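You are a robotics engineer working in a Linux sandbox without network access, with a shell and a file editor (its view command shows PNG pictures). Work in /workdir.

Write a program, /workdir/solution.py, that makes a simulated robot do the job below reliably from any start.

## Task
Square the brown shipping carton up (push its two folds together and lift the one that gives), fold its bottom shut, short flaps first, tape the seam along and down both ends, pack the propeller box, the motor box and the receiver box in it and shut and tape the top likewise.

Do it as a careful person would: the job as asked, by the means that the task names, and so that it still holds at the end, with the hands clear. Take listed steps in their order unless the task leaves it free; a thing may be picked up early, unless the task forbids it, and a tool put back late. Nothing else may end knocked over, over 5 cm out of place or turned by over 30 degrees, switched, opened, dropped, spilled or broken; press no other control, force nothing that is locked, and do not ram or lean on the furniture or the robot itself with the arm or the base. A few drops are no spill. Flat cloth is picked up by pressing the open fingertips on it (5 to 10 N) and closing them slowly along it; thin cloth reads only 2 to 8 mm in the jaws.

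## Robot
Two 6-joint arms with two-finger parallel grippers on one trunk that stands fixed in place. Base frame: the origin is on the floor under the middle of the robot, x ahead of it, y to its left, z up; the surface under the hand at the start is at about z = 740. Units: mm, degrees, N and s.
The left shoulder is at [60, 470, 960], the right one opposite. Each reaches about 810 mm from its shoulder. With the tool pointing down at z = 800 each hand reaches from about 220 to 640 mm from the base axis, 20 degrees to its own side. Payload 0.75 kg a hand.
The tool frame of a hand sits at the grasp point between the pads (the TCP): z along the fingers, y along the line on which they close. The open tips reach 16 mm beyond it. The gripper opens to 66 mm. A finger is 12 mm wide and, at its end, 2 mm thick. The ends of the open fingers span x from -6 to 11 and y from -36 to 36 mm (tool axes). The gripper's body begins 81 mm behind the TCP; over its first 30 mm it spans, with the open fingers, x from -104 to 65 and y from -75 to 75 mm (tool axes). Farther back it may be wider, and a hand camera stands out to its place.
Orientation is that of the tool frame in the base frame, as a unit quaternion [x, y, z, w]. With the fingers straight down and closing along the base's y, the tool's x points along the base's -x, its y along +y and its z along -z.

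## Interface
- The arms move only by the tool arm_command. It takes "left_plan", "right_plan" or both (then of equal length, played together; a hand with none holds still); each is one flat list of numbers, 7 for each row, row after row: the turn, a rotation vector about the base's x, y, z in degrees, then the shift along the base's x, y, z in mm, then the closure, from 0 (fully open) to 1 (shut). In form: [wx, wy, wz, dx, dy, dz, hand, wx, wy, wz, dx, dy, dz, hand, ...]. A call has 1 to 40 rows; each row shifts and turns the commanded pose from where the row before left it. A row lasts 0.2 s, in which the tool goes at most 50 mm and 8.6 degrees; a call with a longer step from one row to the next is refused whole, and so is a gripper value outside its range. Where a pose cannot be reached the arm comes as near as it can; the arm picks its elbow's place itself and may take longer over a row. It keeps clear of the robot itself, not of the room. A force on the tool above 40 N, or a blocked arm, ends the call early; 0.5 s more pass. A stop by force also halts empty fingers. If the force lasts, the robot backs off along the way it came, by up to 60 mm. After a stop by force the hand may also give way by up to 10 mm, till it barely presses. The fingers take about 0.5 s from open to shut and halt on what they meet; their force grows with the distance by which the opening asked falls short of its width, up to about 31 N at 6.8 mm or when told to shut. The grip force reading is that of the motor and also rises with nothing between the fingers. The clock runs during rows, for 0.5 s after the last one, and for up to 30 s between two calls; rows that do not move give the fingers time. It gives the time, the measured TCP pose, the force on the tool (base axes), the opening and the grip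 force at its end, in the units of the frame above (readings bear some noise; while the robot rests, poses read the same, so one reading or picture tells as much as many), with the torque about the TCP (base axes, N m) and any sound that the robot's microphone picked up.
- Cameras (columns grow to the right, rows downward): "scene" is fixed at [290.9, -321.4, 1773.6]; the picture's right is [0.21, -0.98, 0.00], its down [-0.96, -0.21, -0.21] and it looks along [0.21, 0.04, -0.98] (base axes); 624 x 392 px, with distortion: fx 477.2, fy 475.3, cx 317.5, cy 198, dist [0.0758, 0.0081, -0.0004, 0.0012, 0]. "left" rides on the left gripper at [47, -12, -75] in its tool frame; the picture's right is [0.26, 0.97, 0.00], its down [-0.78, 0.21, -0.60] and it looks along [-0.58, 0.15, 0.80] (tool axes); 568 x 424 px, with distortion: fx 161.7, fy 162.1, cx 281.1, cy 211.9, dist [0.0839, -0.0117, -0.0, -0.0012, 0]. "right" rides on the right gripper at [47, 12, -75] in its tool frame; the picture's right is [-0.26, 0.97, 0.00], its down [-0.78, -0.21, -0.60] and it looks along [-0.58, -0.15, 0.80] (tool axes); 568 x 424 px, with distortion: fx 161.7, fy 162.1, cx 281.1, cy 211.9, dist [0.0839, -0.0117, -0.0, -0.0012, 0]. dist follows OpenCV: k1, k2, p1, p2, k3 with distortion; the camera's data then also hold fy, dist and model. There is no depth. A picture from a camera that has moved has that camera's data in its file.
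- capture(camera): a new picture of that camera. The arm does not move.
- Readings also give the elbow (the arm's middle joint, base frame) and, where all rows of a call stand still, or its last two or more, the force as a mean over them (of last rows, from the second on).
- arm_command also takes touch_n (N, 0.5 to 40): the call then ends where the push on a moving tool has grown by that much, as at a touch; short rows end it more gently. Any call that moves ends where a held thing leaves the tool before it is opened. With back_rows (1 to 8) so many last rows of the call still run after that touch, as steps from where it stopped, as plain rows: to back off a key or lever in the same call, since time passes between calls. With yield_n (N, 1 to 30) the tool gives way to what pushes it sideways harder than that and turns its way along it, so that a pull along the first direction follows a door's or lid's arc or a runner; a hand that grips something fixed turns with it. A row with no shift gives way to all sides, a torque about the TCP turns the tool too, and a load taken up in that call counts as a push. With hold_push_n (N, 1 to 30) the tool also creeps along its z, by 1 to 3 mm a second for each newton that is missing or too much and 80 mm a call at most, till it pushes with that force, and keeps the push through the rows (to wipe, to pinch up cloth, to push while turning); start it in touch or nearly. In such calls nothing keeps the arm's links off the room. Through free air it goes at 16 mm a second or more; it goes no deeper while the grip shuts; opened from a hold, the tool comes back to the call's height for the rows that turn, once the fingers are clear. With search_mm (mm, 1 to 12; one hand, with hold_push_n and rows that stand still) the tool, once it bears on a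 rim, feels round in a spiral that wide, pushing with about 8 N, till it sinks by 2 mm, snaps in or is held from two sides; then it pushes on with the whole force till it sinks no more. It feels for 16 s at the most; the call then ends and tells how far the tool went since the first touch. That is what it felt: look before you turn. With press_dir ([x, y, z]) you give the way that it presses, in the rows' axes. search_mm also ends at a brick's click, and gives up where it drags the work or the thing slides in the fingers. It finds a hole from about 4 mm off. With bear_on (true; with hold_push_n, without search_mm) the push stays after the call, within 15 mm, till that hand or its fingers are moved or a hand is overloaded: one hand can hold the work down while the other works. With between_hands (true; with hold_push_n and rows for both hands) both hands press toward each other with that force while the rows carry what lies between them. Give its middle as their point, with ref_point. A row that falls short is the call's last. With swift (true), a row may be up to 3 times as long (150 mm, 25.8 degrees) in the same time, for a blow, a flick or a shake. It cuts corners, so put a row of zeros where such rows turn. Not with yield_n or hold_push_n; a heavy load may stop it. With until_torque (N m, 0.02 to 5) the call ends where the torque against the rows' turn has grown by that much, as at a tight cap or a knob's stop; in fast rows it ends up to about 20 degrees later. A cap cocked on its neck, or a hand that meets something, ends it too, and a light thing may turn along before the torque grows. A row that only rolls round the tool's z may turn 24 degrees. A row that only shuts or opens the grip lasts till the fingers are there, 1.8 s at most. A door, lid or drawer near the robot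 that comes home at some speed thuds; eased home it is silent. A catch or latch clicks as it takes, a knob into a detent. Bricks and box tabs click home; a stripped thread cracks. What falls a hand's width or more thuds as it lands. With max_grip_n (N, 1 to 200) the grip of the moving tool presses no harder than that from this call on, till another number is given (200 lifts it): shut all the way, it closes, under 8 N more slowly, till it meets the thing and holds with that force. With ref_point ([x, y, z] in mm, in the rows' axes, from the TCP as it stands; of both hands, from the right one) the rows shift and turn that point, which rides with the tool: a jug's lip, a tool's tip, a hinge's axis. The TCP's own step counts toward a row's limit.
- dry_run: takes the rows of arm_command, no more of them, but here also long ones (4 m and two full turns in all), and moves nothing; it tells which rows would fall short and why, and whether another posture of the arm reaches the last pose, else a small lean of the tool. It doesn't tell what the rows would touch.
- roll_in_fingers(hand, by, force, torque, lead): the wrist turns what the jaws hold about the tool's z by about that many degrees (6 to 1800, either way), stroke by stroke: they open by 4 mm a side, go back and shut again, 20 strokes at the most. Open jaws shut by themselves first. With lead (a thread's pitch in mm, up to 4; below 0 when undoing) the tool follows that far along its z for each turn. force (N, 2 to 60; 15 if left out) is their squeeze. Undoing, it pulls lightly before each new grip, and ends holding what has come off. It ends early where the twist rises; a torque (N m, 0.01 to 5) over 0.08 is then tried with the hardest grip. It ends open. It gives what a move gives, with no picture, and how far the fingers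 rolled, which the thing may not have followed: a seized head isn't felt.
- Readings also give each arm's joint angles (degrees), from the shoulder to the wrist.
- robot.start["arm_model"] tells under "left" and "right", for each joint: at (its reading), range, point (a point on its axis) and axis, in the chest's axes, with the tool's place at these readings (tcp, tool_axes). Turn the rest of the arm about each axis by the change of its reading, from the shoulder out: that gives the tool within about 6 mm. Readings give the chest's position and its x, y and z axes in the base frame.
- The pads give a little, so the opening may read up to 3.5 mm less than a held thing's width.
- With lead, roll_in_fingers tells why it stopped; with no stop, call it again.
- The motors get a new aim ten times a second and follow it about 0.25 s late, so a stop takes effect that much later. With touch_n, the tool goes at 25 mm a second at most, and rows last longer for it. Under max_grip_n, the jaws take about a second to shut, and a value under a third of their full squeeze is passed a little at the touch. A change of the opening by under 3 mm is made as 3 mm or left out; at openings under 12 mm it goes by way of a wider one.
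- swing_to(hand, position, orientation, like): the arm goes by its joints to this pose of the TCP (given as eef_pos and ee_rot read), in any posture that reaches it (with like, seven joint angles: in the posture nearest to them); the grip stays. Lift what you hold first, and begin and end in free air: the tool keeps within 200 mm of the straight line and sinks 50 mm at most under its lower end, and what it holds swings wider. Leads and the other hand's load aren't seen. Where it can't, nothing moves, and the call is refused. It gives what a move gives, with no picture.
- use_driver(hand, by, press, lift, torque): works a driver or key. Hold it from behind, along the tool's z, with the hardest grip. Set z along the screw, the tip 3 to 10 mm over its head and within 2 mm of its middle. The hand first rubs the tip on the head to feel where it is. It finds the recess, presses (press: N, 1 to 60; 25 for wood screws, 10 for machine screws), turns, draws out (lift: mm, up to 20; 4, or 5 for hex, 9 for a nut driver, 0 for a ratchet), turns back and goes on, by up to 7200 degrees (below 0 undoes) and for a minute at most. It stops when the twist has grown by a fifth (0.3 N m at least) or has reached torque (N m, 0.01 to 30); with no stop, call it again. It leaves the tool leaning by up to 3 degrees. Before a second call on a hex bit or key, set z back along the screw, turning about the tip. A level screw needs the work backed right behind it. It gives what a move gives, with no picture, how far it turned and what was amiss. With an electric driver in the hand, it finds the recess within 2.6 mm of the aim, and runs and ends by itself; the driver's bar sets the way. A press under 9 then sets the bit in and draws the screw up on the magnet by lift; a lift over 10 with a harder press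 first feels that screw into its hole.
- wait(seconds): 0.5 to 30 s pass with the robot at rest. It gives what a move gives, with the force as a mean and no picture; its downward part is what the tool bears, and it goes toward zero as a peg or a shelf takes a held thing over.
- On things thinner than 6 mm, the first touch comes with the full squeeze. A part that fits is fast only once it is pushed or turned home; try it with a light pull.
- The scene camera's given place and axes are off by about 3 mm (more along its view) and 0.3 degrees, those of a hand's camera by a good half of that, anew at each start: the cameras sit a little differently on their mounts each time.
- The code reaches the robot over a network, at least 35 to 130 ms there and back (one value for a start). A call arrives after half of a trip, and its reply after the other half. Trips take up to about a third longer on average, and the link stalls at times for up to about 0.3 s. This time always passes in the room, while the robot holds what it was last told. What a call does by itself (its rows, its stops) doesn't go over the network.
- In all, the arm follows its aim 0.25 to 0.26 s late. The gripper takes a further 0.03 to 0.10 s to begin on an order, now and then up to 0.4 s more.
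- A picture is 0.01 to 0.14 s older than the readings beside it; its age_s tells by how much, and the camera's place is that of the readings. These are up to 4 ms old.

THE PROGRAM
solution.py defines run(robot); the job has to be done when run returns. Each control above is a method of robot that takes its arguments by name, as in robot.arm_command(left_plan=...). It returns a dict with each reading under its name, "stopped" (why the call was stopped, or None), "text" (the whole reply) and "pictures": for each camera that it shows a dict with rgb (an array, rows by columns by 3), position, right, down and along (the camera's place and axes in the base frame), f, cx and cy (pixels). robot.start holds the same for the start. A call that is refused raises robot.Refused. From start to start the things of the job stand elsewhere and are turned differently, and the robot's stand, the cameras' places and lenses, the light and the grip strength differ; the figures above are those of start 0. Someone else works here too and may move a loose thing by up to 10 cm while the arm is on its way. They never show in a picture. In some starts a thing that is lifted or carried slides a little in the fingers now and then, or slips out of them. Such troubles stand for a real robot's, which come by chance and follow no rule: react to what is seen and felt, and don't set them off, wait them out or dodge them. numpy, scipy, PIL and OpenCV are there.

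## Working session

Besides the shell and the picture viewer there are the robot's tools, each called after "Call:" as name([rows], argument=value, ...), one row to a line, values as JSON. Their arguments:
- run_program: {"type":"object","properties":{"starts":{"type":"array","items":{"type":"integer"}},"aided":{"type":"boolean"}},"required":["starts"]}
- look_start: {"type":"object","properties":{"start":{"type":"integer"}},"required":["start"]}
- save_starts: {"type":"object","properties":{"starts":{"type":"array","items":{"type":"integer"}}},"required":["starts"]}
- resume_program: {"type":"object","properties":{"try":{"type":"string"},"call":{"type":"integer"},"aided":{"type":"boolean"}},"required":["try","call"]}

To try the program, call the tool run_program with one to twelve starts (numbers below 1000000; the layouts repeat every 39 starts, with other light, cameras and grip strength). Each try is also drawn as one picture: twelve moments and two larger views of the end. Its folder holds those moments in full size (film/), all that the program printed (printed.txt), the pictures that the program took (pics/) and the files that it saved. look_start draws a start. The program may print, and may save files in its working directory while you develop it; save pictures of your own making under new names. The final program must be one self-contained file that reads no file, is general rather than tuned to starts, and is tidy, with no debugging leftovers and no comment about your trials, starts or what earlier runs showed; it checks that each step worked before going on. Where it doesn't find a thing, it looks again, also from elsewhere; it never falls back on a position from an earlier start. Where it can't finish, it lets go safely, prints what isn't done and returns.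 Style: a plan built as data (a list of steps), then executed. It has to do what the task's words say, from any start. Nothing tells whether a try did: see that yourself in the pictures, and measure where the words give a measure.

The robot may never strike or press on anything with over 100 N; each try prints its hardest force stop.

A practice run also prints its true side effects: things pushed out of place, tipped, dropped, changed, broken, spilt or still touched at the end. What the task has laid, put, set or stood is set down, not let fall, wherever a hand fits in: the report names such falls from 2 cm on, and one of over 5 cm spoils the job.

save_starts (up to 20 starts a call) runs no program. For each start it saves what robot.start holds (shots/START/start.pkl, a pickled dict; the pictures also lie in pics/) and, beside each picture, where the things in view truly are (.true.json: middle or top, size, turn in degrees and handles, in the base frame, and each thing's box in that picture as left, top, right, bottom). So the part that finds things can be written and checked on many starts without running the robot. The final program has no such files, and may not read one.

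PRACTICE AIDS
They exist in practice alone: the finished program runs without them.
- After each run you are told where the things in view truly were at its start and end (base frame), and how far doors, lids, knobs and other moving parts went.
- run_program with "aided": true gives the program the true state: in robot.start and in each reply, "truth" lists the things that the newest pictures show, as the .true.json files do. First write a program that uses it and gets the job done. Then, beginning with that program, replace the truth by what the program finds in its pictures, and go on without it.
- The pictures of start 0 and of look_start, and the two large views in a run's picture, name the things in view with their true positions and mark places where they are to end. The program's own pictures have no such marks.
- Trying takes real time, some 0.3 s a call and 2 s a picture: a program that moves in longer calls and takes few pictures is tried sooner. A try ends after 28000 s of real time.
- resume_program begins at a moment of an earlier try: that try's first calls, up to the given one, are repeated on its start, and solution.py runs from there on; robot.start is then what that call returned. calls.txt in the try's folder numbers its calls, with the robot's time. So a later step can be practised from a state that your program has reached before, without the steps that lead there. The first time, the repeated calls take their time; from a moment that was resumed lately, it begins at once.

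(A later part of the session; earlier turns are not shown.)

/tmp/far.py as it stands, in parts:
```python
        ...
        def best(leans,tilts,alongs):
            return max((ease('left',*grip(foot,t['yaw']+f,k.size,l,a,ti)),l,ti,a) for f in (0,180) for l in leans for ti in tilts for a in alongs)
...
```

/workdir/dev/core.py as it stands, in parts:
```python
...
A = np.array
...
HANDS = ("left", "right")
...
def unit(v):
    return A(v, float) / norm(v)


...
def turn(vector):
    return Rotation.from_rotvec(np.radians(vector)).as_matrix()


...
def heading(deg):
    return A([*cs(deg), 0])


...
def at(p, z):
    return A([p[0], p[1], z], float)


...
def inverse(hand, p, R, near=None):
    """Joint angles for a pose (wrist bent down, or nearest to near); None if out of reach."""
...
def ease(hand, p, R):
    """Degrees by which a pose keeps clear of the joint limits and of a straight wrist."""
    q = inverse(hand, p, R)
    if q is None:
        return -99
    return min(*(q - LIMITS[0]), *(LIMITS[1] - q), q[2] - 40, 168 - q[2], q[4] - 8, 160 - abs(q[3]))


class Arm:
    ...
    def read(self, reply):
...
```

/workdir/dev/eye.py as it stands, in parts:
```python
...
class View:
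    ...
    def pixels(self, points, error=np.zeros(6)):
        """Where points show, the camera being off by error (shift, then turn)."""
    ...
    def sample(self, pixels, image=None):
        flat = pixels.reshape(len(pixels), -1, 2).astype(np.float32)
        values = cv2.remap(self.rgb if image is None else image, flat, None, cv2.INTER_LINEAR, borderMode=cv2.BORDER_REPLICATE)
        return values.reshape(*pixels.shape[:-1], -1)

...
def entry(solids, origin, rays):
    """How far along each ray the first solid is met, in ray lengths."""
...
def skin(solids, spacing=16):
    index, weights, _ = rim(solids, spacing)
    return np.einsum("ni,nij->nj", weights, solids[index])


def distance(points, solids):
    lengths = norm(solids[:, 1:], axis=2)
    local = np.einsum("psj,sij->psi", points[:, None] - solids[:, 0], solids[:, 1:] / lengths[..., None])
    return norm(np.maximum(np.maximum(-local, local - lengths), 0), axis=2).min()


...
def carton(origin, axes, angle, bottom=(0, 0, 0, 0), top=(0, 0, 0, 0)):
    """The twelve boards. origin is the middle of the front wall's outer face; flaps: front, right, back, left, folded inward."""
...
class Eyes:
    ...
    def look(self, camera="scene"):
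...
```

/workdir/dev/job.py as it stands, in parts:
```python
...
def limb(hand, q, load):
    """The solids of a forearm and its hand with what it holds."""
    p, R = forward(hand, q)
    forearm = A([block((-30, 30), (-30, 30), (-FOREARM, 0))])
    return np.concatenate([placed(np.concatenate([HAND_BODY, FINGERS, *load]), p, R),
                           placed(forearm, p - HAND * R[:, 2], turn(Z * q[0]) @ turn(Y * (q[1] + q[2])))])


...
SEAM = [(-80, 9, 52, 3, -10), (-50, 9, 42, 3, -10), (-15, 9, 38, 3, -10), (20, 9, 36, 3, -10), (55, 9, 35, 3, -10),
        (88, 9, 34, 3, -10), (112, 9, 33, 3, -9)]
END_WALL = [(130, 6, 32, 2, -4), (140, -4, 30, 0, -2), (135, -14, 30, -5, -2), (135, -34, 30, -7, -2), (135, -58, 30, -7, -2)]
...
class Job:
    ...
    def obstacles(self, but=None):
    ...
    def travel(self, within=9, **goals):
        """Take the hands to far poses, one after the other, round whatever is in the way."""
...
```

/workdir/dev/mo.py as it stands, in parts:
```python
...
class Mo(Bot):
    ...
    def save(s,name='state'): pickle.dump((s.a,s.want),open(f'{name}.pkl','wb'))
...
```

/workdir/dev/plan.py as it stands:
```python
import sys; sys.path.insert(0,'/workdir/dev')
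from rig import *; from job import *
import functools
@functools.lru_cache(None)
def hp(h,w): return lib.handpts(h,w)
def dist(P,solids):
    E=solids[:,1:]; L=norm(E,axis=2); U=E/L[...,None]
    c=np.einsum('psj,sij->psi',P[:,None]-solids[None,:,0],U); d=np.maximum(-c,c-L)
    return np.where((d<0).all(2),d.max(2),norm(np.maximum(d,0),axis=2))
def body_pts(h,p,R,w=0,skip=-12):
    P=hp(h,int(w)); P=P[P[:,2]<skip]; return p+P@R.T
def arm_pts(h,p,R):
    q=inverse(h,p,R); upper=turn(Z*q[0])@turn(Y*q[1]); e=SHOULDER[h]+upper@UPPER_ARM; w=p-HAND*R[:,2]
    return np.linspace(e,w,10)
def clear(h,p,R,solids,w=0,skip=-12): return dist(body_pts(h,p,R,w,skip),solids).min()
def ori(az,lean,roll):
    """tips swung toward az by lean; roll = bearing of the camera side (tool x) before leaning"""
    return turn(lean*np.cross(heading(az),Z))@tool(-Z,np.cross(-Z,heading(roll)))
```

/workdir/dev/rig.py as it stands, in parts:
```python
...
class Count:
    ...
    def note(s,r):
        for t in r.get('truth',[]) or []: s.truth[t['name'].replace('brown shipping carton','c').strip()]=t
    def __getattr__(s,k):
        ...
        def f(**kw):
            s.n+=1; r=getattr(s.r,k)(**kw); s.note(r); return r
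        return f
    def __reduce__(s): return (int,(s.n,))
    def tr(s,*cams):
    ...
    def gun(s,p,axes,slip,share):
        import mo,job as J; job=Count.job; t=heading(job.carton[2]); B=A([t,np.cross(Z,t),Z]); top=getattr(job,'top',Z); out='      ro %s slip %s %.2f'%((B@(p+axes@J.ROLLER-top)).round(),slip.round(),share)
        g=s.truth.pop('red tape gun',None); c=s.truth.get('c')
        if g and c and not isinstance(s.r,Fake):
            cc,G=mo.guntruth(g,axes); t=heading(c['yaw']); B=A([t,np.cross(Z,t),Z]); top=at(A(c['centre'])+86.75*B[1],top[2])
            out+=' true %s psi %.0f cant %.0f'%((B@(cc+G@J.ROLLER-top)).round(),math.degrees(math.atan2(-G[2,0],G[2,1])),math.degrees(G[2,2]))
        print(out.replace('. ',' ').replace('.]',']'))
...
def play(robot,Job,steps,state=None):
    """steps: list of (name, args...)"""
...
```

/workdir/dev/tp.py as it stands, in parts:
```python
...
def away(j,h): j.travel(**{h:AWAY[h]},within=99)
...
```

```bash
cd /workdir; for r in 076_start14 076_start9 076_start12 069_start9 069_start23 077_start9; do echo $r $(grep -E "snap|rip" runs/$r/log.txt | sed 's/ R p.*//' | tr '\n' ' '); done; grep -h -i -o '.\{200\}snap.\{100\}' runs/077_start9/*.txt | head -3; python3 -c "
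from PIL import Image
a=Image.open('shots/22/pics/000_scene.png'); print(a.size); a.crop((230,0,520,190)).resize((1015,665),Image.LANCZOS).save('v/leaf.png')"; ls shots/22/pics
```

```text
076_start14 [202 341s] rip [204 342s] rip [206 344s] rip [212 349s] rip [214 350s] rip [221 359s] rip, rip [223 361s] rip [225 363s] rip [227 365s] rip [229 367s] rip [231 369s] rip [239 374s] rip [245 380s] snap self.pick(name, [grip]) raise Trouble(f"the left hand finds no grip on the {name}") core.Trouble: the left hand finds no grip on the propeller box
076_start9 [189 306s] rip [191 307s] rip [193 309s] rip [195 310s] rip [199 314s] rip [201 315s] rip [208 324s] rip [210 326s] rip [212 328s] rip [214 330s] rip [216 332s] rip [218 333s] rip [230 343s] snap self.pick(name, [grip]) raise Trouble(f"the left hand finds no grip on the {name}") core.Trouble: the left hand finds no grip on the propeller box
076_start12 [192 320s] rip [194 322s] rip [204 329s] rip [209 336s] rip [213 341s] rip [215 343s] rip [217 345s] rip [219 346s] rip [221 348s] rip [227 352s] rip [229 354s] rip [231 355s] rip [235 359s] snap self.pick(name, [grip]) raise Trouble(f"the left hand finds no grip on the {name}") core.Trouble: the left hand finds no grip on the propeller box
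069_start9 [201 328s] rip [203 329s] rip [205 331s] rip [215 339s] rip [220 346s] rip [222 348s] rip [224 350s] rip [226 352s] rip [228 354s] rip [230 356s] rip [238 361s] rip [242 364s] rip [244 366s] snap
069_start23 [208 333s] rip [212 336s] rip [214 337s] rip [216 339s] rip [220 342s] rip [227 350s] rip, rip [229 352s] rip [231 354s] rip [233 356s] rip [235 358s] rip [237 359s] rip [249 368s] snap
077_start9 [396 667s] rip [398 668s] snap, rip [400 670s] rip [402 671s] rip [408 676s] rip [410 677s] rip [417 686s] rip [419 688s] rip [421 690s] rip [423 692s] rip [425 694s] rip [427 696s] rip [437 703s] snap, rip, snap, rip [439 705s] snap
(624, 392)
000_left.json
000_left.png
000_left.true.json
000_right.json
000_right.png
000_right.true.json
000_scene.json
000_scene.png
000_scene.true.json
```

View /workdir/v/leaf.png

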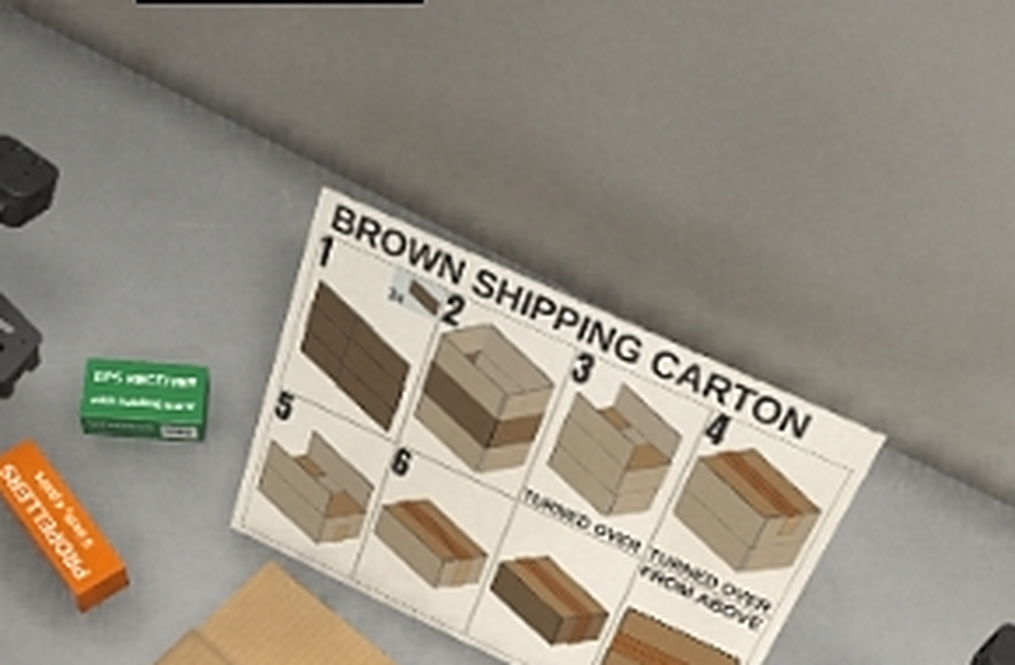

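```bash
cd /workdir; grep -E "==|saved" runs/077_start9/log.txt | paste - - ; sed -n '385,392p' runs/077_start9/calls.txt | cut -c1-100; wc -l runs/077_start9/calls.txt; ls runs/077_start9/pics | sed -n '40,75p' | grep png | tr '\n' ' '
```

```text
== pack propeller box	   saved 303
== pack motor box	   saved 320
== away left	   saved 321
== slide short flaps	   saved 331
== fold_short	   saved 347
== slide seam	   saved 359
== fold_long	   saved 382
== take_gun	   saved 390
== tape	   saved 443
== return_gun	   saved 451
== away left	   saved 452
385 642.5 s arm_command
386 643.3 s arm_command
387 645.6 s arm_command
388 647.2 s arm_command
389 652.6 s arm_command
390 652.7 s capture
391 660.9 s arm_command
392 662.9 s arm_command
452 runs/077_start9/calls.txt
423_scene.png 424_scene.png 425_left.png 427_right.png 433_right.png 436_right.png 440_right.png 443_right.png 445_right.png 447_right.png 449_right.png 451_right.png 453_right.png 455_right.png 457_right.png 460_right.png 462_right.png 464_right.png 
```

```bash
cd /workdir; cat > solution.py <<'E'
import sys; sys.path.insert(0,'/workdir/dev')
from tp import *
steps=[(ends,1,-1)]
def run(robot):
    play(robot,Job,steps,'077_start9/452.pkl')
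E
```

```text
(no output)
```

Call:
resume_program(try="077_start9", call=452, aided=true)

```text
start 9: the program ran to its end; ended at 766 s after 6 calls; force stops 0; side effects: none; picture: runs/078_start9/film.png
truly, at the start (base frame, mm): brown shipping carton middle [385.0, -105.0, 742.0], turned -90.0 degrees; propeller box middle [475.0, 112.0, 757.0], turned -89.0 degrees; brown shipping carton inside top [340.0, -105.0, 828.0], turned -90.0 degrees; motor box middle [356.0, 182.0, 760.0], turned 141.0 degrees; receiver box middle [572.0, 143.0, 755.0], turned 165.0 degrees; brown shipping carton back wall middle [385.0, -275.0, 752.0], turned to 178.0 degrees (shut 90.0, open 0.0); brown shipping carton back bottom flap middle [291.0, -275.0, 752.0], turned to 0.0 degrees (shut 90.0, open 0.0); brown shipping carton back top flap middle [479.0, -275.0, 752.0], turned to 0.0 degrees (shut 90.0, open 0.0); brown shipping carton front bottom flap middle [291.0, -105.0, 742.0], turned to 0.0 degrees (shut 90.0, open 0.0); brown shipping carton left wall middle [385.0, -70.0, 749.0], turned to 2.0 degrees (shut 90.0, open 0.0); brown shipping carton left bottom flap middle [295.0, -70.0, 749.0], turned to 0.0 degrees (shut 90.0, open 0.0); brown shipping carton front top flap middle [479.0, -105.0, 742.0], turned to 0.0 degrees (shut 90.0, open 0.0); brown shipping carton left top flap middle [475.0, -70.0, 749.0], turned to 0.0 degrees (shut 90.0, open 0.0); red tape gun middle [404.0, -546.0, 769.0], turned 10.0 degrees; leaflet middle [764.0, -190.0, 873.0], turned -90.0 degrees
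truly, at the end (base frame, mm): brown shipping carton middle [391.0, -23.0, 792.0], turned -19.0 degrees; red tape gun middle [414.0, -540.0, 769.0], turned 13.0 degrees; brown shipping carton back wall middle [340.0, -189.0, 792.0], turned to 92.0 degrees (shut 90.0, open 0.0); brown shipping carton back top flap middle [354.0, -148.0, 843.0], turned to 90.2 degrees (shut 90.0, open 0.0); brown shipping carton right top flap middle [439.0, -133.0, 837.0], turned to 93.2 degrees (shut 90.0, open 0.0); brown shipping carton left top flap middle [291.0, -79.0, 836.0], turned to 93.8 degrees (shut 90.0, open 0.0); brown shipping carton back bottom flap middle [354.0, -148.0, 742.0], turned to 90.0 degrees (shut 90.0, open 0.0)
truly, parts that move: brown shipping carton back wall turns from 90 (shut) to 0 (open) degrees: 178 at the start, 92 to 178 on the way, 92 at the end; brown shipping carton back bottom flap turns from 90 (shut) to 0 (open) degrees: 0 at the start, 0 to 90 on the way, 90 at the end; brown shipping carton back top flap turns from 90 (shut) to 0 (open) degrees: 0 at the start, -33.1 to 90.4 on the way, 90.2 at the end; brown shipping carton front bottom flap turns from 90 (shut) to 0 (open) degrees: 0 at the start, 0 to 90.2 on the way, 90 at the end; brown shipping carton left wall turns from 90 (shut) to 0 (open) degrees: 2 at the start, 2 to 88 on the way, 88 at the end; brown shipping carton left bottom flap turns from 90 (shut) to 0 (open) degrees: 0 at the start, 0 to 90 on the way, 89.8 at the end; brown shipping carton front top flap turns from 90 (shut) to 0 (open) degrees: 0 at the start, -32.1 to 90.4 on the way, 90.4 at the end; brown shipping carton left top flap turns from 90 (shut) to 0 (open) degrees: 0 at the start, -0.9 to 159.7 on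 the way, 93.8 at the end
```

```bash
cd /workdir; ls runs/078_start9/pics | grep png; python3 -c "
from PIL import Image; import glob
f=sorted(glob.glob('runs/078_start9/pics/*.png')); f=[x for x in f if '000_' not in x][-2:]; print(f)
im=Image.new('RGB',(1136,424))
for i,x in enumerate(f): im.paste(Image.open(x),(568*i,0))
im.resize((1500,560),Image.LANCZOS).save('v/e.png')"
```

```text
505_left.png
508_right.png
['runs/078_start9/pics/505_left.png', 'runs/078_start9/pics/508_right.png']
```

View /workdir/v/e.png

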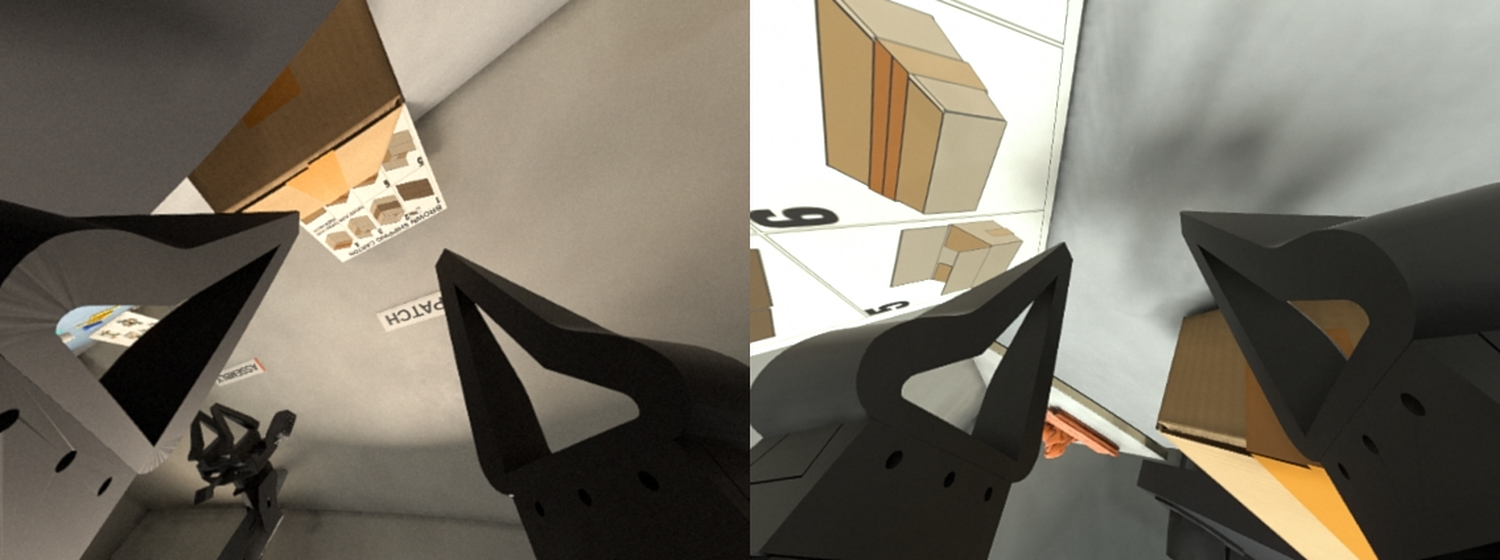

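```bash
cd /workdir; python3 -c "
from PIL import Image; import numpy as np
a=Image.open('runs/078_start9/pics/505_left.png').crop((130,0,340,200)).resize((735,700),Image.LANCZOS)
b=Image.open('runs/078_start9/pics/508_right.png').crop((290,220,500,424)).resize((720,700),Image.LANCZOS)
im=Image.new('RGB',(1455,700)); im.paste(a,(0,0)); im.paste(b,(735,0)); x=(np.array(im)/255.)**.65; Image.fromarray((x*255).astype('uint8')).save('v/e.png')"; awk '/== tape/{f=1} /== return/{f=0} f' runs/076_start9/log.txt | tail -24 | cut -c1-110;  awk '/== tape/{f=1} /== return/{f=0} f' runs/077_start9/log.txt | tail -22 | grep -v '  ro' | cut -c1-110
```

```text
      ro [24  2 14] slip [-1  2 -5 -1  3 -8] 0.37 true [30  2 10] psi 37 cant 2
[214 330s] rip R p[181 -30 1081] e[-9 0 1] r[-2 -1 2] F[2 -8 2] w23
      ro [59  2 14] slip [-1  2 -5 -1  3 -8] 0.37 true [65  3 10] psi 35 cant 2
[216 332s] rip R p[149 -16 1078] e[-8 0 0] r[-2 0 2] F[3 -7 2] w23
      ro [92  1 13] slip [-1  2 -5 -0  3 -8] 0.37 true [99  2  8] psi 35 cant 2
[218 333s] rip R p[119 -5 1074] e[-14 1 -1] r[0 1 2] F[2 -7 -3] w22
      ro [130   2   4] slip [-1  2 -5  0  4 -7] 0.37 true [161   6 -25] psi 46 cant 0
[220 335s]  R p[106 2 1069] e[-8 0 0] r[1 2 0] F[4 -9 -5] w22
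      ro [160  -1 -17] slip [-2  0 -6 -1  4 -0] 0.28 true [166  -0 -19] psi 44 cant -1
[222 336s]  R p[98 7 1058] e[-1 0 5] r[2 1 -1] F[3 -9 -4] w22
      ro [145  -4  -4] slip [-2  0 -6 -1  3  0] 0.27 true [148  -2  -6] psi 33 cant -1
[224 338s]  R p[109 3 1048] e[6 -1 5] r[2 1 -1] F[-4 0 0] w22
      ro [133  -0 -14] slip [-2  0 -6 -1  4  0] 0.27 true [137   1 -17] psi 33 cant -2
[226 339s]  R p[112 1 1027] e[10 -2 4] r[2 1 -2] F[-4 1 0] w23
      ro [133   1 -39] slip [-2  0 -6 -1  4  2] 0.25 true [137   2 -43] psi 35 cant -2
[228 340s]  R p[114 3 1003] e[11 -1 3] r[2 1 -2] F[-4 2 1] w23
      ro [133  -3 -65] slip [-2  0 -7 -2  4  4] 0.23 true [137  -2 -68] psi 36 cant -3
[230 343s] snap R p[145 -9 1036] e[9 0 3] r[3 0 -2] F[-7 12 -8] w24
      ro [133  -1 -61] slip [-3 -0 -6 -3  6  6] 0.20 true [140  -2 -63] psi 49 cant -3
[232 347s]  R p[85 -131 1180] e[2 -1 7] r[1 0 0] F[-3 7 0] w24
    truth [401.0, -28.0, 876.0] 160.0 90 BBF=90 fBF=90 LBF=92 RBF=94 BW=92 LW=88 RW=88
    roller [ 174. -174. 1004.] [161.3 130.2  73. ] psi 53 cant -2 tcp [-57. -22. -16.] slip [-4.  5.  8.]
[234 350s]  L p[393 -6 1002] e[0 1 -6] r[0 0 0] F[0 -2 -6] w66
   saved 234
[425 694s] rip R p[145 -16 994] e[-9 2 4] r[-2 0 1] F[3 -7 3] w23
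[427 696s] rip R p[120 -7 991] e[-10 2 3] r[-1 -1 1] F[3 -7 4] w23
[429 697s]  R p[101 1 984] e[-10 3 1] r[2 2 -1] F[4 -9 -4] w22
[431 698s]  R p[92 6 971] e[-3 2 4] r[2 1 -1] F[2 -8 -4] w22
[433 700s]  R p[105 1 960] e[4 0 3] r[2 1 -2] F[-5 2 0] w22
[435 701s]  R p[108 1 939] e[7 0 3] r[2 1 -2] F[-5 1 0] w22
[437 703s] snap, rip, snap, rip R p[108 1 915] e[8 0 3] r[2 1 -3] F[-4 2 0] w23
[439 705s] snap R p[139 -10 948] e[8 0 3] r[2 0 -3] F[-6 10 -9] w23
[441 709s]  R p[78 -129 1095] e[-2 1 10] r[2 0 -1] F[-2 8 -3] w23
    truth [391.0, -23.0, 792.0] -19.0 90 BTF=90 fTF=90 LTF=94 RTF=93 BW=92 LW=88 RW=88
[443 712s]  L p[389 -5 916] e[1 0 -6] r[0 0 0] F[1 -2 -5] w66
   saved 443
```

View /workdir/v/e.png

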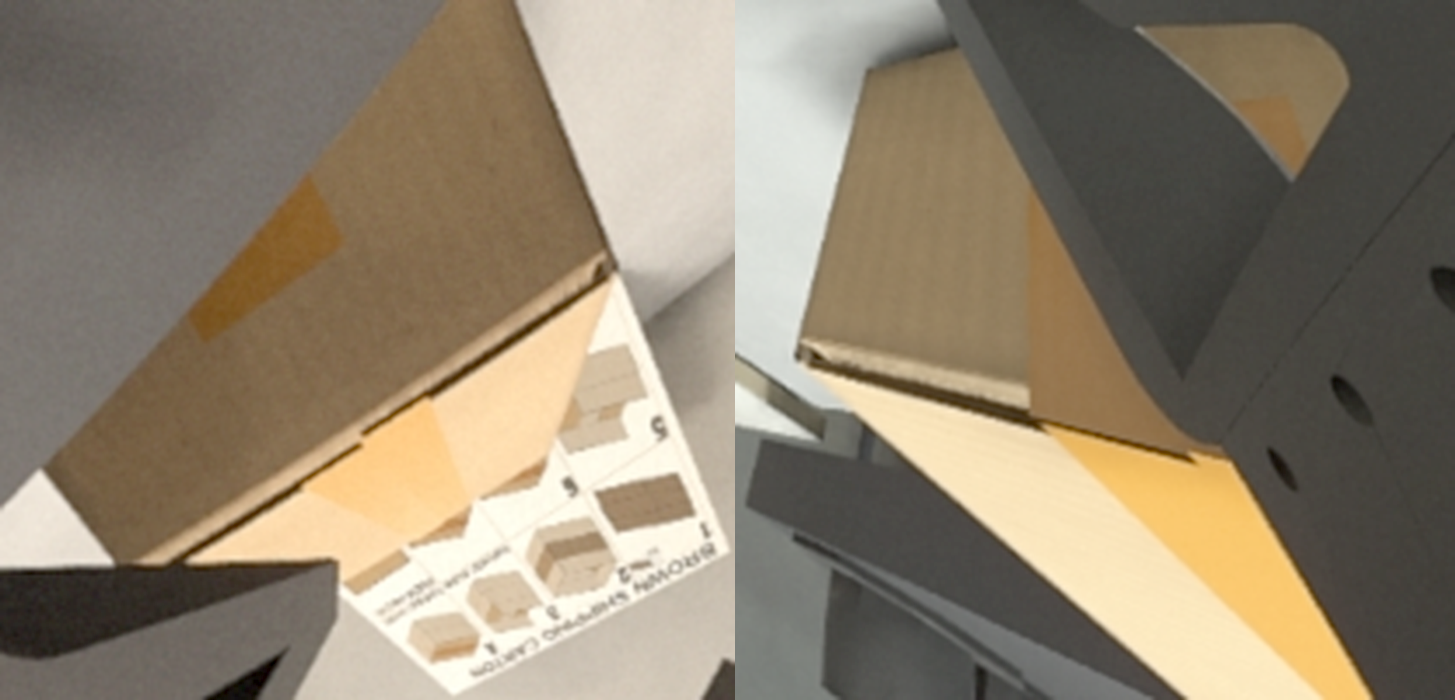

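```bash
cd /workdir; ls -d runs/06[3-8]*; for r in runs/066*; do tail -42 $r/log.txt | cut -c1-150; ls $r/pics | grep png | tail -4; done; for s in 14 12; do awk '/== tape/{f=1} /== return/{f=0} f' runs/076_start$s/log.txt | tail -21 | head -17 | cut -c1-110 | sed 's/slip.*true/true/; s/ r\[.*F/ F/' | paste - - ; done
```

```text
runs/063_start31
runs/064_start31
runs/065_start31
runs/066_start31
runs/067_start31
runs/068_start0
runs/068_start17
runs/068_start2
runs/068_start22
runs/068_start5
runs/068_start7
      ro [125  -3 -16] slip [-14  -2  -2  -1   3   0] 0.27 true [140  -9 -23] psi 33 cant -1
[216 292s] rip R p[105 12 1030] e[13 -4 3] r[2 1 -2] F[-4 1 -2] w22
      ro [126   1 -36] slip [-13  -2  -2  -1   3   1] 0.25 true [139  -6 -42] psi 33 cant -1
[218 293s]  R p[105 13 1007] e[12 -4 3] r[2 1 -2] F[-5 2 0] w22
      ro [124   1 -58] slip [-14  -1  -2  -1   4   0] 0.22 true [139  -6 -65] psi 33 cant -1
[220 295s]  R p[141 1 1043] e[14 -3 3] r[2 0 -2] F[-6 12 -6] w22
      ro [124  -2 -57] slip [-13  -1  -1  -2   5   1] 0.20 true [138  -9 -60] psi 47 cant -1
[222 297s] snap R p[171 -13 1069] e[12 -3 6] r[2 -1 -2] F[-6 15 -4] w23
      ro [131  -3 -53] slip [-12  -1  -2  -2   5   2] 0.23 true [144 -11 -56] psi 59 cant -2
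[224 299s]  R p[110 5 1066] e[-1 -3 6] r[1 0 0] F[2 -10 -7] w23
    truth [399.0, -21.0, 876.0] 160.0 90 BBF=90 fBF=90 LBF=94 RBF=95 BW=92 LW=88 RW=88
    roller [200. -30. 883.] [182.1  -4.4 -48.5] psi 52 cant -2 tcp [-62. -14.  -7.] slip [-3.  5.  4.]
[226 301s]  L p[392 -4 1003] e[1 0 -6] r[1 0 0] F[1 -2 -5] w66
   saved 226
== return_gun
   route right 3
[228 311s]  R p[468 -477 969] e[2 -2 7] r[-1 -1 0] F[1 -1 1] w22
[229 317s]  R p[412 -497 766] e[2 1 4] r[0 -1 0] F[-3 2 5] w22
[230 318s]  R p[408 -497 760] e[-3 1 -2] r[0 0 0] F[2 0 3] w53
[231 320s]  R p[389 -502 850] e[-3 3 -2] r[0 0 0] F[2 0 -5] w53
   route right 1
[232 326s]  R p[247 -401 1040] e[-3 -1 0] r[0 0 0] F[0 0 -5] w53
    truth [399.0, -21.0, 876.0] 160.0 90 BBF=90 fBF=90 LBF=94 RBF=95 BW=92 LW=88 RW=88
    {'name': 'red tape gun', 'centre': [457.0, -458.0, 769.0], 'size': [307.0, 125.0, 58.0], 'yaw': 21.0, 'tilt': 0, 'foot_top_z': [740.0, 798.0], 'ha
   saved 233
== look
   peek 44.967289900323465
   route left 3
[234 334s]  L p[137 -3 940] e[-3 1 -3] r[0 1 0] F[0 -1 3] w66
    truth [399.0, -21.0, 876.0] 160.0 90 BBF=90 fBF=90 LBF=94 RBF=95 BW=92 LW=88 RW=88
   route left 1
[236 339s]  L p[249 402 1044] e[-1 2 4] r[0 -1 0] F[3 -2 4] w66
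   peek 43.923246010333976
   route right 1
[237 345s]  R p[594 -192 887] e[-2 3 -7] r[0 1 0] F[-16 -6 -2] w53
    truth [399.0, -21.0, 876.0] 160.0 90 BBF=90 fBF=90 LBF=94 RBF=95 BW=92 LW=88
   route right 1
[239 352s]  R p[250 -402 1041] e[0 -2 1] r[0 -1 0] F[6 1 3] w53
   route left 1
[240 353s]  L p[250 401 1040] e[0 1 0] r[0 0 0] F[-1 0 5] w66
    truth [399.0, -21.0, 876.0] 160.0 90 BBF=90 fBF=90 LBF=94 RBF=95 BW=92 LW=88 RW=88
   saved 241
279_scene.png
281_left.png
285_right.png
288_scene.png
[231 369s] rip R p[114 -3 1069] e[-15 0 -9] F[1 -5 -6] w22	      ro [151   6 -22] true [160   3 -25] psi 45 cant 1
[233 370s]  R p[105 7 1068] e[-7 -1 -3] F[4 -10 -6] w22	      ro [143  -2  -4] true [150  -7  -6] psi 36 cant -1
[235 372s]  R p[99 11 1059] e[1 -1 3] F[3 -9 -4] w22	      ro [142  -4  -5] true [151  -8 -10] psi 34 cant -2
[237 373s]  R p[111 5 1046] e[10 -2 1] F[-6 12 -4] w22	      ro [129   0 -18] true [138  -6 -23] psi 34 cant -2
[239 374s] rip R p[112 6 1028] e[11 -2 2] F[-4 3 0] w22	      ro [129  -2 -37] true [137  -5 -41] psi 34 cant -2
[241 376s]  R p[112 4 1004] e[12 -2 3] F[-5 3 2] w22	      ro [129  -1 -61] true [137  -5 -65] psi 34 cant -2
[243 378s]  R p[146 -8 1040] e[12 -2 5] F[-5 11 -6] w22	      ro [125  -5 -57] true [139  -8 -61] psi 48 cant -3
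[245 380s] snap R p[171 -23 1062] e[10 -1 5] F[-5 15 -5] w22	      ro [129  -4 -54] true [143  -5 -55] psi 59 cant -3
[247 385s]  R p[79 -133 1181] e[3 -2 6] F[-2 8 1] w22	
[221 348s] rip R p[125 -3 1078] e[-11 -1 2] F[1 -6 1] w23	      ro [136   4  -3] true [157  -2 -22] psi 44 cant 1
[223 350s]  R p[110 6 1071] e[-7 -2 1] F[3 -9 -5] w22	      ro [142  -1   0] true [149 -10  -3] psi 35 cant -1
[225 351s]  R p[105 12 1061] e[2 -1 6] F[4 -8 -4] w22	      ro [141  -7  -2] true [149 -16  -7] psi 33 cant -2
[227 352s] rip R p[113 6 1046] e[8 -2 1] F[-6 13 -4] w22	      ro [131  -1 -18] true [139 -10 -23] psi 33 cant -2
[229 354s] rip R p[114 4 1031] e[9 -2 6] F[-5 3 0] w22	      ro [129  -3 -34] true [139 -11 -39] psi 33 cant -3
[231 355s] rip R p[113 3 1006] e[11 -1 6] F[-6 2 0] w22	      ro [129  -2 -58] true [139  -8 -63] psi 33 cant -3
[233 358s]  R p[147 -11 1041] e[13 -1 6] F[-6 13 -5] w22	      ro [126  -4 -56] true [139 -10 -59] psi 47 cant -3
[235 359s] snap R p[174 -26 1064] e[10 -2 7] F[-5 13 -5] w23	      ro [131  -1 -53] true [143  -9 -55] psi 59 cant -3
[237 364s]  R p[83 -135 1182] e[5 -4 7] F[-3 8 0] w23	
```

```bash
cd /workdir; python3 -c "
from PIL import Image; import numpy as np
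im=Image.new('RGB',(1136,424))
for i,x in enumerate(['281_left','285_right']): im.paste(Image.open(f'runs/066_start31/pics/{x}.png'),(568*i,0))
x=(np.array(im)/255.)**.7; Image.fromarray((x*255).astype('uint8')).resize((1400,522),Image.LANCZOS).save('v/e.png')"; cat dev/gun.py | head -40
```

```text
import sys; sys.path.insert(0,'/workdir/dev')
from plan import *
from lib import boxpts, gap
ROLLER=A([141.5,-50.5,0]); GR=A([-54.5,-17,2])
T=turn(X*4.5)@turn(Y*-7.5)@turn(Z*-4.7)@tool([cs(57)[0],0,-cs(57)[1]],Y)
GP=np.vstack([boxpts((-153,-24),(-29,-5),(-18,18)),[[37.5+55*cs(a)[0],7.5+55*cs(a)[1],z] for a in range(0,360,15) for z in (-29,0,25)],[[141.5-s*165,-50.5+s*22+d,z] for s in np.linspace(0,1,12) for z in (-29,25) for d in (-10,25)]])
def gunaxes(t,psi,cant=0):
    k,s=cs(psi); gx=-(k*t+s*Z); gy=-s*t+k*Z; return np.column_stack([gx,gy,np.cross(gx,gy)])
def gunpose(ro,t,psi):
    G=gunaxes(t,psi); return ro+G@(GR-ROLLER),G@T
def gunpts(ro,t,psi):
    p,R=gunpose(ro,t,psi); return np.vstack([ro+(GP-ROLLER)@gunaxes(t,psi).T,p+hp('right',22)@R.T])
def holdpose(spot,az,lean,flip,w=66):
    R=leaning(heading(az),lean,heading(az+90)*flip); return at(spot-R@[3.5,0,TIP],spot[2]+lowest(R,w)),R
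```

View /workdir/v/e.png

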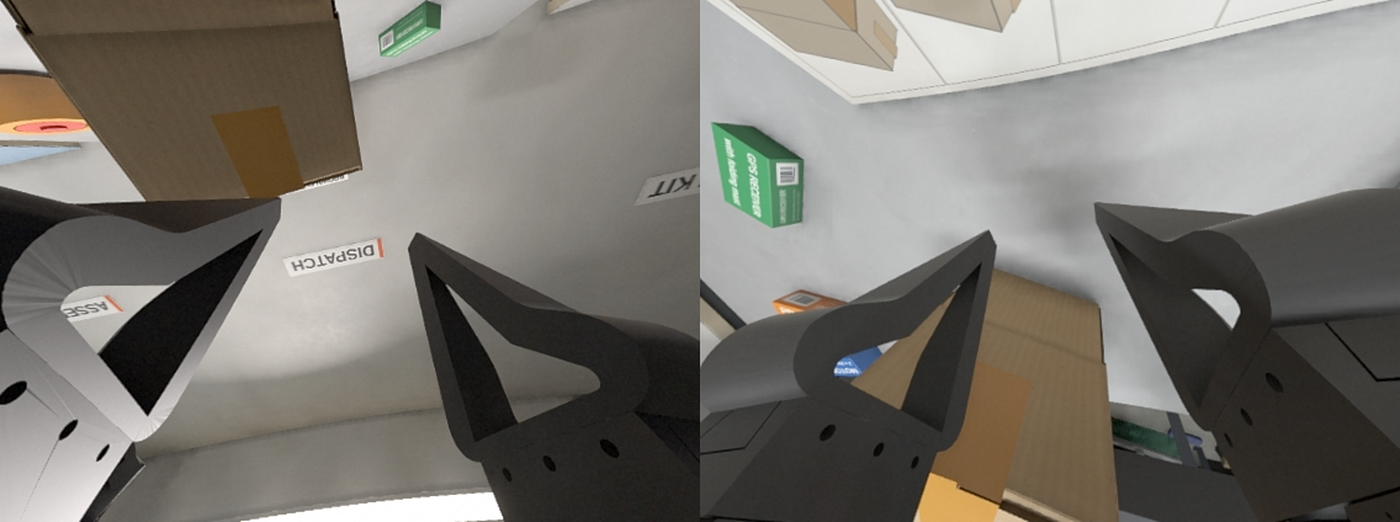

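```bash
cd /workdir; python3 - <<'E'
from PIL import Image, ImageDraw; import numpy as np, glob
rows=[]
for r in ('076_start9','076_start12'):
    log=open(f'runs/{r}/log.txt').read(); t=log[log.index('== tape'):log.index('== return')]
    f=sorted(glob.glob(f'runs/{r}/pics/*_right.png'))
    # pictures taken during tape: last ones
    n=t.count('  ro ['); rows.append(f[-8:]); print(r,n,[x[-13:-10] for x in f[-10:]])
im=Image.new('RGB',(4*380,4*284))
for j,f in enumerate(rows):
    for i,x in enumerate(f):
        a=Image.open(x).resize((380,284)); ImageDraw.Draw(a).text((4,4),x[5:],fill='yellow'); im.paste(a,(380*(i%4),284*(2*j+i//4)))
x=(np.array(im)/255.)**.7; Image.fromarray((x*255).astype('uint8')).save('v/e.png')
E
```

```text
076_start9 23 ['242', '244', '246', '248', '250', '252', '254', '256', '258', '261']
076_start12 24 ['245', '247', '249', '251', '253', '255', '257', '259', '262', '264']
```

View /workdir/v/e.png

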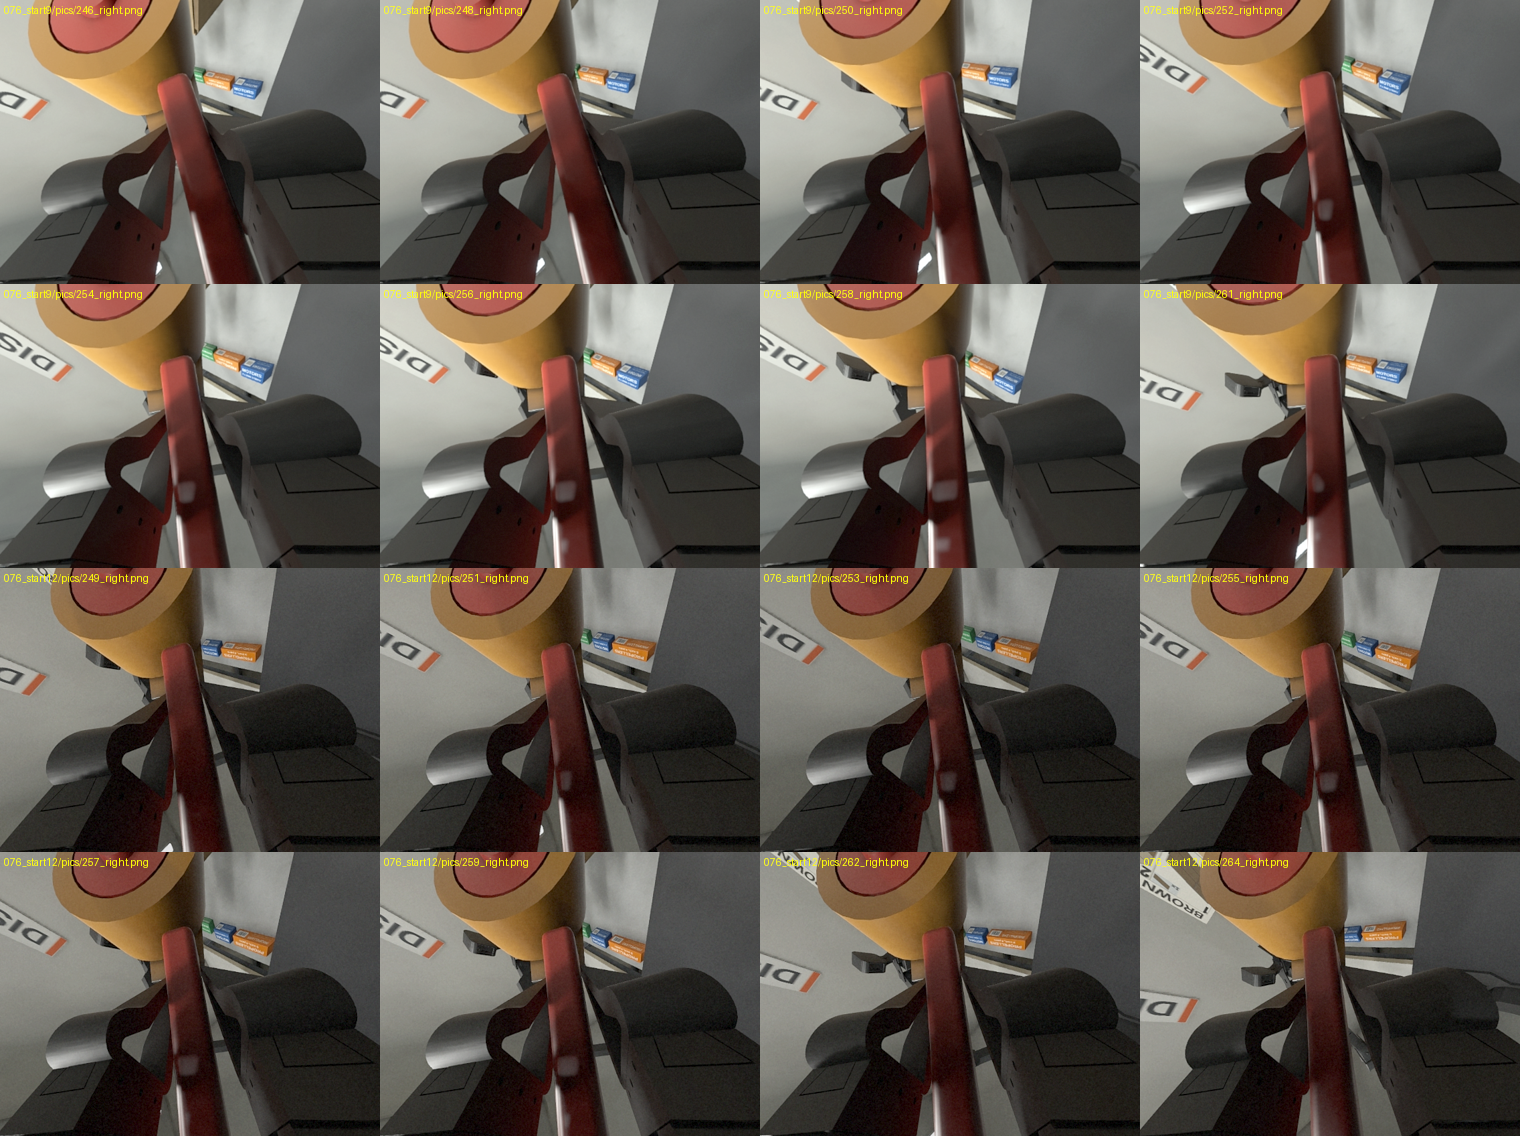

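```bash
cd /workdir; ls -lt v | head -40 | awk '{print $6,$7,$8,$9}' | tr '\n' ';'; cat dev/ortho.py | head -30; for r in runs/066*; do awk '/== tape/{f=1} f' $r/log.txt | grep -v saved | sed -n '30,44p' | cut -c1-110 | sed 's/slip.*true/true/; s/ r\[.*F/ F/'; done
```

```text
   ;Dec 25 16:57 e.png;Dec 25 16:47 leaf.png;Dec 25 16:01 a.png;Dec 25 14:46 b1.png;Dec 25 11:59 b.png;Dec 25 10:07 s31.png;Dec 25 10:07 s32.png;Dec 25 10:07 s29.png;Dec 25 10:07 s27.png;Dec 25 10:07 s21.png;Dec 25 10:07 s14.png;Dec 25 10:07 s5.png;Dec 25 10:07 s4.png;Dec 25 10:06 m4.png;Dec 25 10:06 m3.png;Dec 25 10:06 m2.png;Dec 25 10:06 m1.png;Dec 25 10:06 m0.png;Dec 25 10:06 s3.png;Dec 25 10:06 s2.png;Dec 25 10:06 s1.png;Dec 25 10:06 s0.png;import sys; sys.path.insert(0,'/workdir/dev')
from lib import *
def ortho(pic,z=740,k=.25,x=(100,950),y=(-800,600),grid=True):
    ys=np.arange(y[1],y[0],-1/k); xs=np.arange(x[1],x[0],-1/k)
    P=np.stack([*np.meshgrid(xs,ys,indexing='ij'),np.full((len(xs),len(ys)),z)],-1)
    uv=project(pic,P).astype(np.float32); im=cv2.remap(pic['rgb'],uv[...,0],uv[...,1],cv2.INTER_LINEAR)[:,:,::-1].copy()
    if grid:
        for gx in range(200,x[1],200):
            for gy in range(-800,y[1],200): cv2.drawMarker(im,(int((y[1]-gy)*k),int((x[1]-gx)*k)),(255,0,255) if (gx,gy)!=(400,0) else (0,0,255),0,5)
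    return im
if __name__=='__main__':
    ims=[]
    for s in range(int(sys.argv[1]),int(sys.argv[2])):
        im=ortho(loadpic(f'/workdir/shots/{s}/pics/000_scene')); cv2.putText(im,str(s),(4,16),0,.55,(0,255,255),2); ims.append(im)
    while len(ims)%5: ims.append(ims[0]*0)
    cv2.imwrite('/workdir/v/a.png',np.vstack([np.hstack(ims[i:i+5]) for i in range(0,len(ims),5)]))
[198 277s] rip R p[290 -60 1098] e[-7 0 -3] F[2 1 8] w22
      ro [-50   1  13] true [-41  -5   9] psi 40 cant 1
[200 279s] rip R p[248 -44 1088] e[-7 -1 -3] F[0 -8 1] w23
      ro [-17   1  13] true [-6 -3 10] psi 36 cant 2
[202 281s] rip R p[211 -29 1087] e[-8 -1 -1] F[1 -7 2] w23
      ro [22  1 14] true [32 -6 10] psi 35 cant 2
[204 282s] rip R p[178 -17 1085] e[-6 -2 0] F[2 -9 3] w23
      ro [55 -0 14] true [64 -7 11] psi 34 cant 3
[206 284s] rip R p[145 -4 1083] e[-6 -2 0] F[2 -9 2] w23
      ro [88 -1 15] true [97 -7 10] psi 33 cant 3
[208 286s] rip R p[111 4 1076] e[-15 -2 -4] F[0 -8 -9] w22
      ro [145   4 -18] true [165  -0 -31] psi 46 cant 1
[210 288s]  R p[95 12 1073] e[-7 -3 -1] F[3 -10 -7] w22
      ro [142  -0  -2] true [155  -6  -7] psi 36 cant -0
[212 289s]  R p[89 17 1061] e[1 -3 3] F[3 -10 -6] w22
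```

```bash
cd /workdir; python3 - <<'E'
s=open('dev/rig.py').read()
s=s.replace("s.n+=1; r=getattr(s.r,k)(**kw); s.note(r); return r","""s.n+=1; r=getattr(s.r,k)(**kw); s.note(r)
            if k!='arm_command' and r.get('heard'): print('    HEARD',k,r['heard'])
            return r""")
s=s.replace("top=at(A(c['centre'])+86.75*B[1],top[2])","top=at(A(c['centre'])+86.75*B[1]*(-1 if job.upright else 1),top[2]); B=B*(-1 if job.upright else 1); B[2]=Z")
open('dev/rig.py','w').write(s)
E
cat >> dev/tp.py <<'E'

def wall_pose(j,hand,spot,out):
    rng=np.random.default_rng(1); place,axes=j.eyes.mounts[hand]; best=(-9,)
    other=HANDS[hand=='left']; sol=np.concatenate([j.obstacles(),limb(other,j.body[other].q,j.loads[other])])
    gaze=unit(axes@[0,-.5,1])
    for _ in range(2500):
        d=unit(out+.7*Z+rng.normal(size=3)*.4)
        if d@out<.45 or d[2]<.2: continue
        R=turn(d*rng.uniform(0,360))@Rotation.align_vectors([-d],[gaze])[0].as_matrix()
        o=spot+d*rng.uniform(130,210); p=o-R@place
        if ease(hand,p,R)<12 or entry(sol,o,A([spot+3*out-35*Z-o]))[0]<1: continue
        w=min(distance(skin(limb(hand,inverse(hand,p,R),[]),30),sol),30)+15*(d@out)
        if w>best[0]: best=w,p,R
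    return best[1:]
def tabs(j,*sides):
    u=heading(j.carton[2]); n=np.cross(Z,u); ims=[]
    def rect(v,o,a,b,na,nb):
        g=np.mgrid[na[0]:na[1],nb[0]:nb[1]].astype(float); P=o+g[0][...,None]*a+g[1][...,None]*b
        return v.sample(v.pixels(P.reshape(-1,3)).reshape(*P.shape[:2],2))
    for s in sides or (1,-1):
        h=HANDS[s<0]; j.travel(**{h:(*wall_pose(j,h,j.top+s*124*u-45*Z,s*u),0)},within=99); v=j.eyes.look(h)
        im=np.vstack([rect(v,j.top+s*124*u,s*u,s*n,(-25,0),(-70,70))*.6,rect(v,j.top+s*124*u,-Z,s*n,(0,110),(-70,70))]); ims.append(im/np.percentile(im[30:],95)*200); away(j,h)
    im=rect(j.eyes.look(),j.top,-n,u,(-67,68),(-135,135)); ims.insert(1,im)
    cv2.imwrite('tabs%d.png'%j.upright,np.clip(np.hstack(ims),0,255).astype(np.uint8)[:,:,::-1])
def setv(j,**k): pass
E
cat > solution.py <<'E'
import sys; sys.path.insert(0,'/workdir/dev')
from tp import *
import job
job.SEAM[-2:]=[(88, 9, 34, 3, -9),(104,10,33,3,-6),(116,11,33,2,-3)]
job.END_WALL[:]=[(126,10,32,1,-2),(134,5,31,0,-2),(138,-4,30,-2,-1),(137,-14,30,-5,-1),(135,-30,30,-7,-2),(135,-44,30,-7,-2),(135,-58,30,-7,-2)]
steps=['tape','return_gun',(away,'left'),tabs]
def run(robot):
    play(robot,Job,steps,'077_start9/390.pkl')
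E
```

```text
(no output)
```

Call:
resume_program(try="077_start9", call=390, aided=true)

```text
start 9: the program ran to its end; ended at 773 s after 75 calls; force stops 0; side effects: none; picture: runs/079_start9/film.png
truly, at the start (base frame, mm): brown shipping carton middle [385.0, -105.0, 742.0], turned -90.0 degrees; propeller box middle [475.0, 112.0, 757.0], turned -89.0 degrees; brown shipping carton inside top [340.0, -105.0, 828.0], turned -90.0 degrees; motor box middle [356.0, 182.0, 760.0], turned 141.0 degrees; receiver box middle [572.0, 143.0, 755.0], turned 165.0 degrees; brown shipping carton back wall middle [385.0, -275.0, 752.0], turned to 178.0 degrees (shut 90.0, open 0.0); brown shipping carton back bottom flap middle [291.0, -275.0, 752.0], turned to 0.0 degrees (shut 90.0, open 0.0); brown shipping carton back top flap middle [479.0, -275.0, 752.0], turned to 0.0 degrees (shut 90.0, open 0.0); brown shipping carton front bottom flap middle [291.0, -105.0, 742.0], turned to 0.0 degrees (shut 90.0, open 0.0); brown shipping carton left wall middle [385.0, -70.0, 749.0], turned to 2.0 degrees (shut 90.0, open 0.0); brown shipping carton left bottom flap middle [295.0, -70.0, 749.0], turned to 0.0 degrees (shut 90.0, open 0.0); brown shipping carton front top flap middle [479.0, -105.0, 742.0], turned to 0.0 degrees (shut 90.0, open 0.0); brown shipping carton left top flap middle [475.0, -70.0, 749.0], turned to 0.0 degrees (shut 90.0, open 0.0); red tape gun middle [404.0, -546.0, 769.0], turned 10.0 degrees; leaflet middle [764.0, -190.0, 873.0], turned -90.0 degrees
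truly, at the end (base frame, mm): brown shipping carton middle [391.0, -23.0, 792.0], turned -19.0 degrees; red tape gun middle [413.0, -540.0, 769.0], turned 13.0 degrees; brown shipping carton back wall middle [340.0, -189.0, 792.0], turned to 92.1 degrees (shut 90.0, open 0.0); brown shipping carton back top flap middle [354.0, -148.0, 843.0], turned to 90.1 degrees (shut 90.0, open 0.0); brown shipping carton right top flap middle [439.0, -133.0, 837.0], turned to 93.2 degrees (shut 90.0, open 0.0); brown shipping carton left top flap middle [292.0, -79.0, 836.0], turned to 93.8 degrees (shut 90.0, open 0.0)
truly, parts that move: brown shipping carton back wall turns from 90 (shut) to 0 (open) degrees: 178 at the start, 92 to 178 on the way, 92.1 at the end; brown shipping carton back bottom flap turns from 90 (shut) to 0 (open) degrees: 0 at the start, 0 to 90 on the way, 90 at the end; brown shipping carton back top flap turns from 90 (shut) to 0 (open) degrees: 0 at the start, -33.1 to 90.4 on the way, 90.1 at the end; brown shipping carton front bottom flap turns from 90 (shut) to 0 (open) degrees: 0 at the start, 0 to 90.2 on the way, 90 at the end; brown shipping carton left wall turns from 90 (shut) to 0 (open) degrees: 2 at the start, 2 to 88 on the way, 87.9 at the end; brown shipping carton left bottom flap turns from 90 (shut) to 0 (open) degrees: 0 at the start, 0 to 90 on the way, 89.8 at the end; brown shipping carton front top flap turns from 90 (shut) to 0 (open) degrees: 0 at the start, -32.1 to 90.4 on the way, 90.4 at the end; brown shipping carton left top flap turns from 90 (shut) to 0 (open) degrees: 0 at the start, -0.9 to 159.7 on the way, 93.8 at the end
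```

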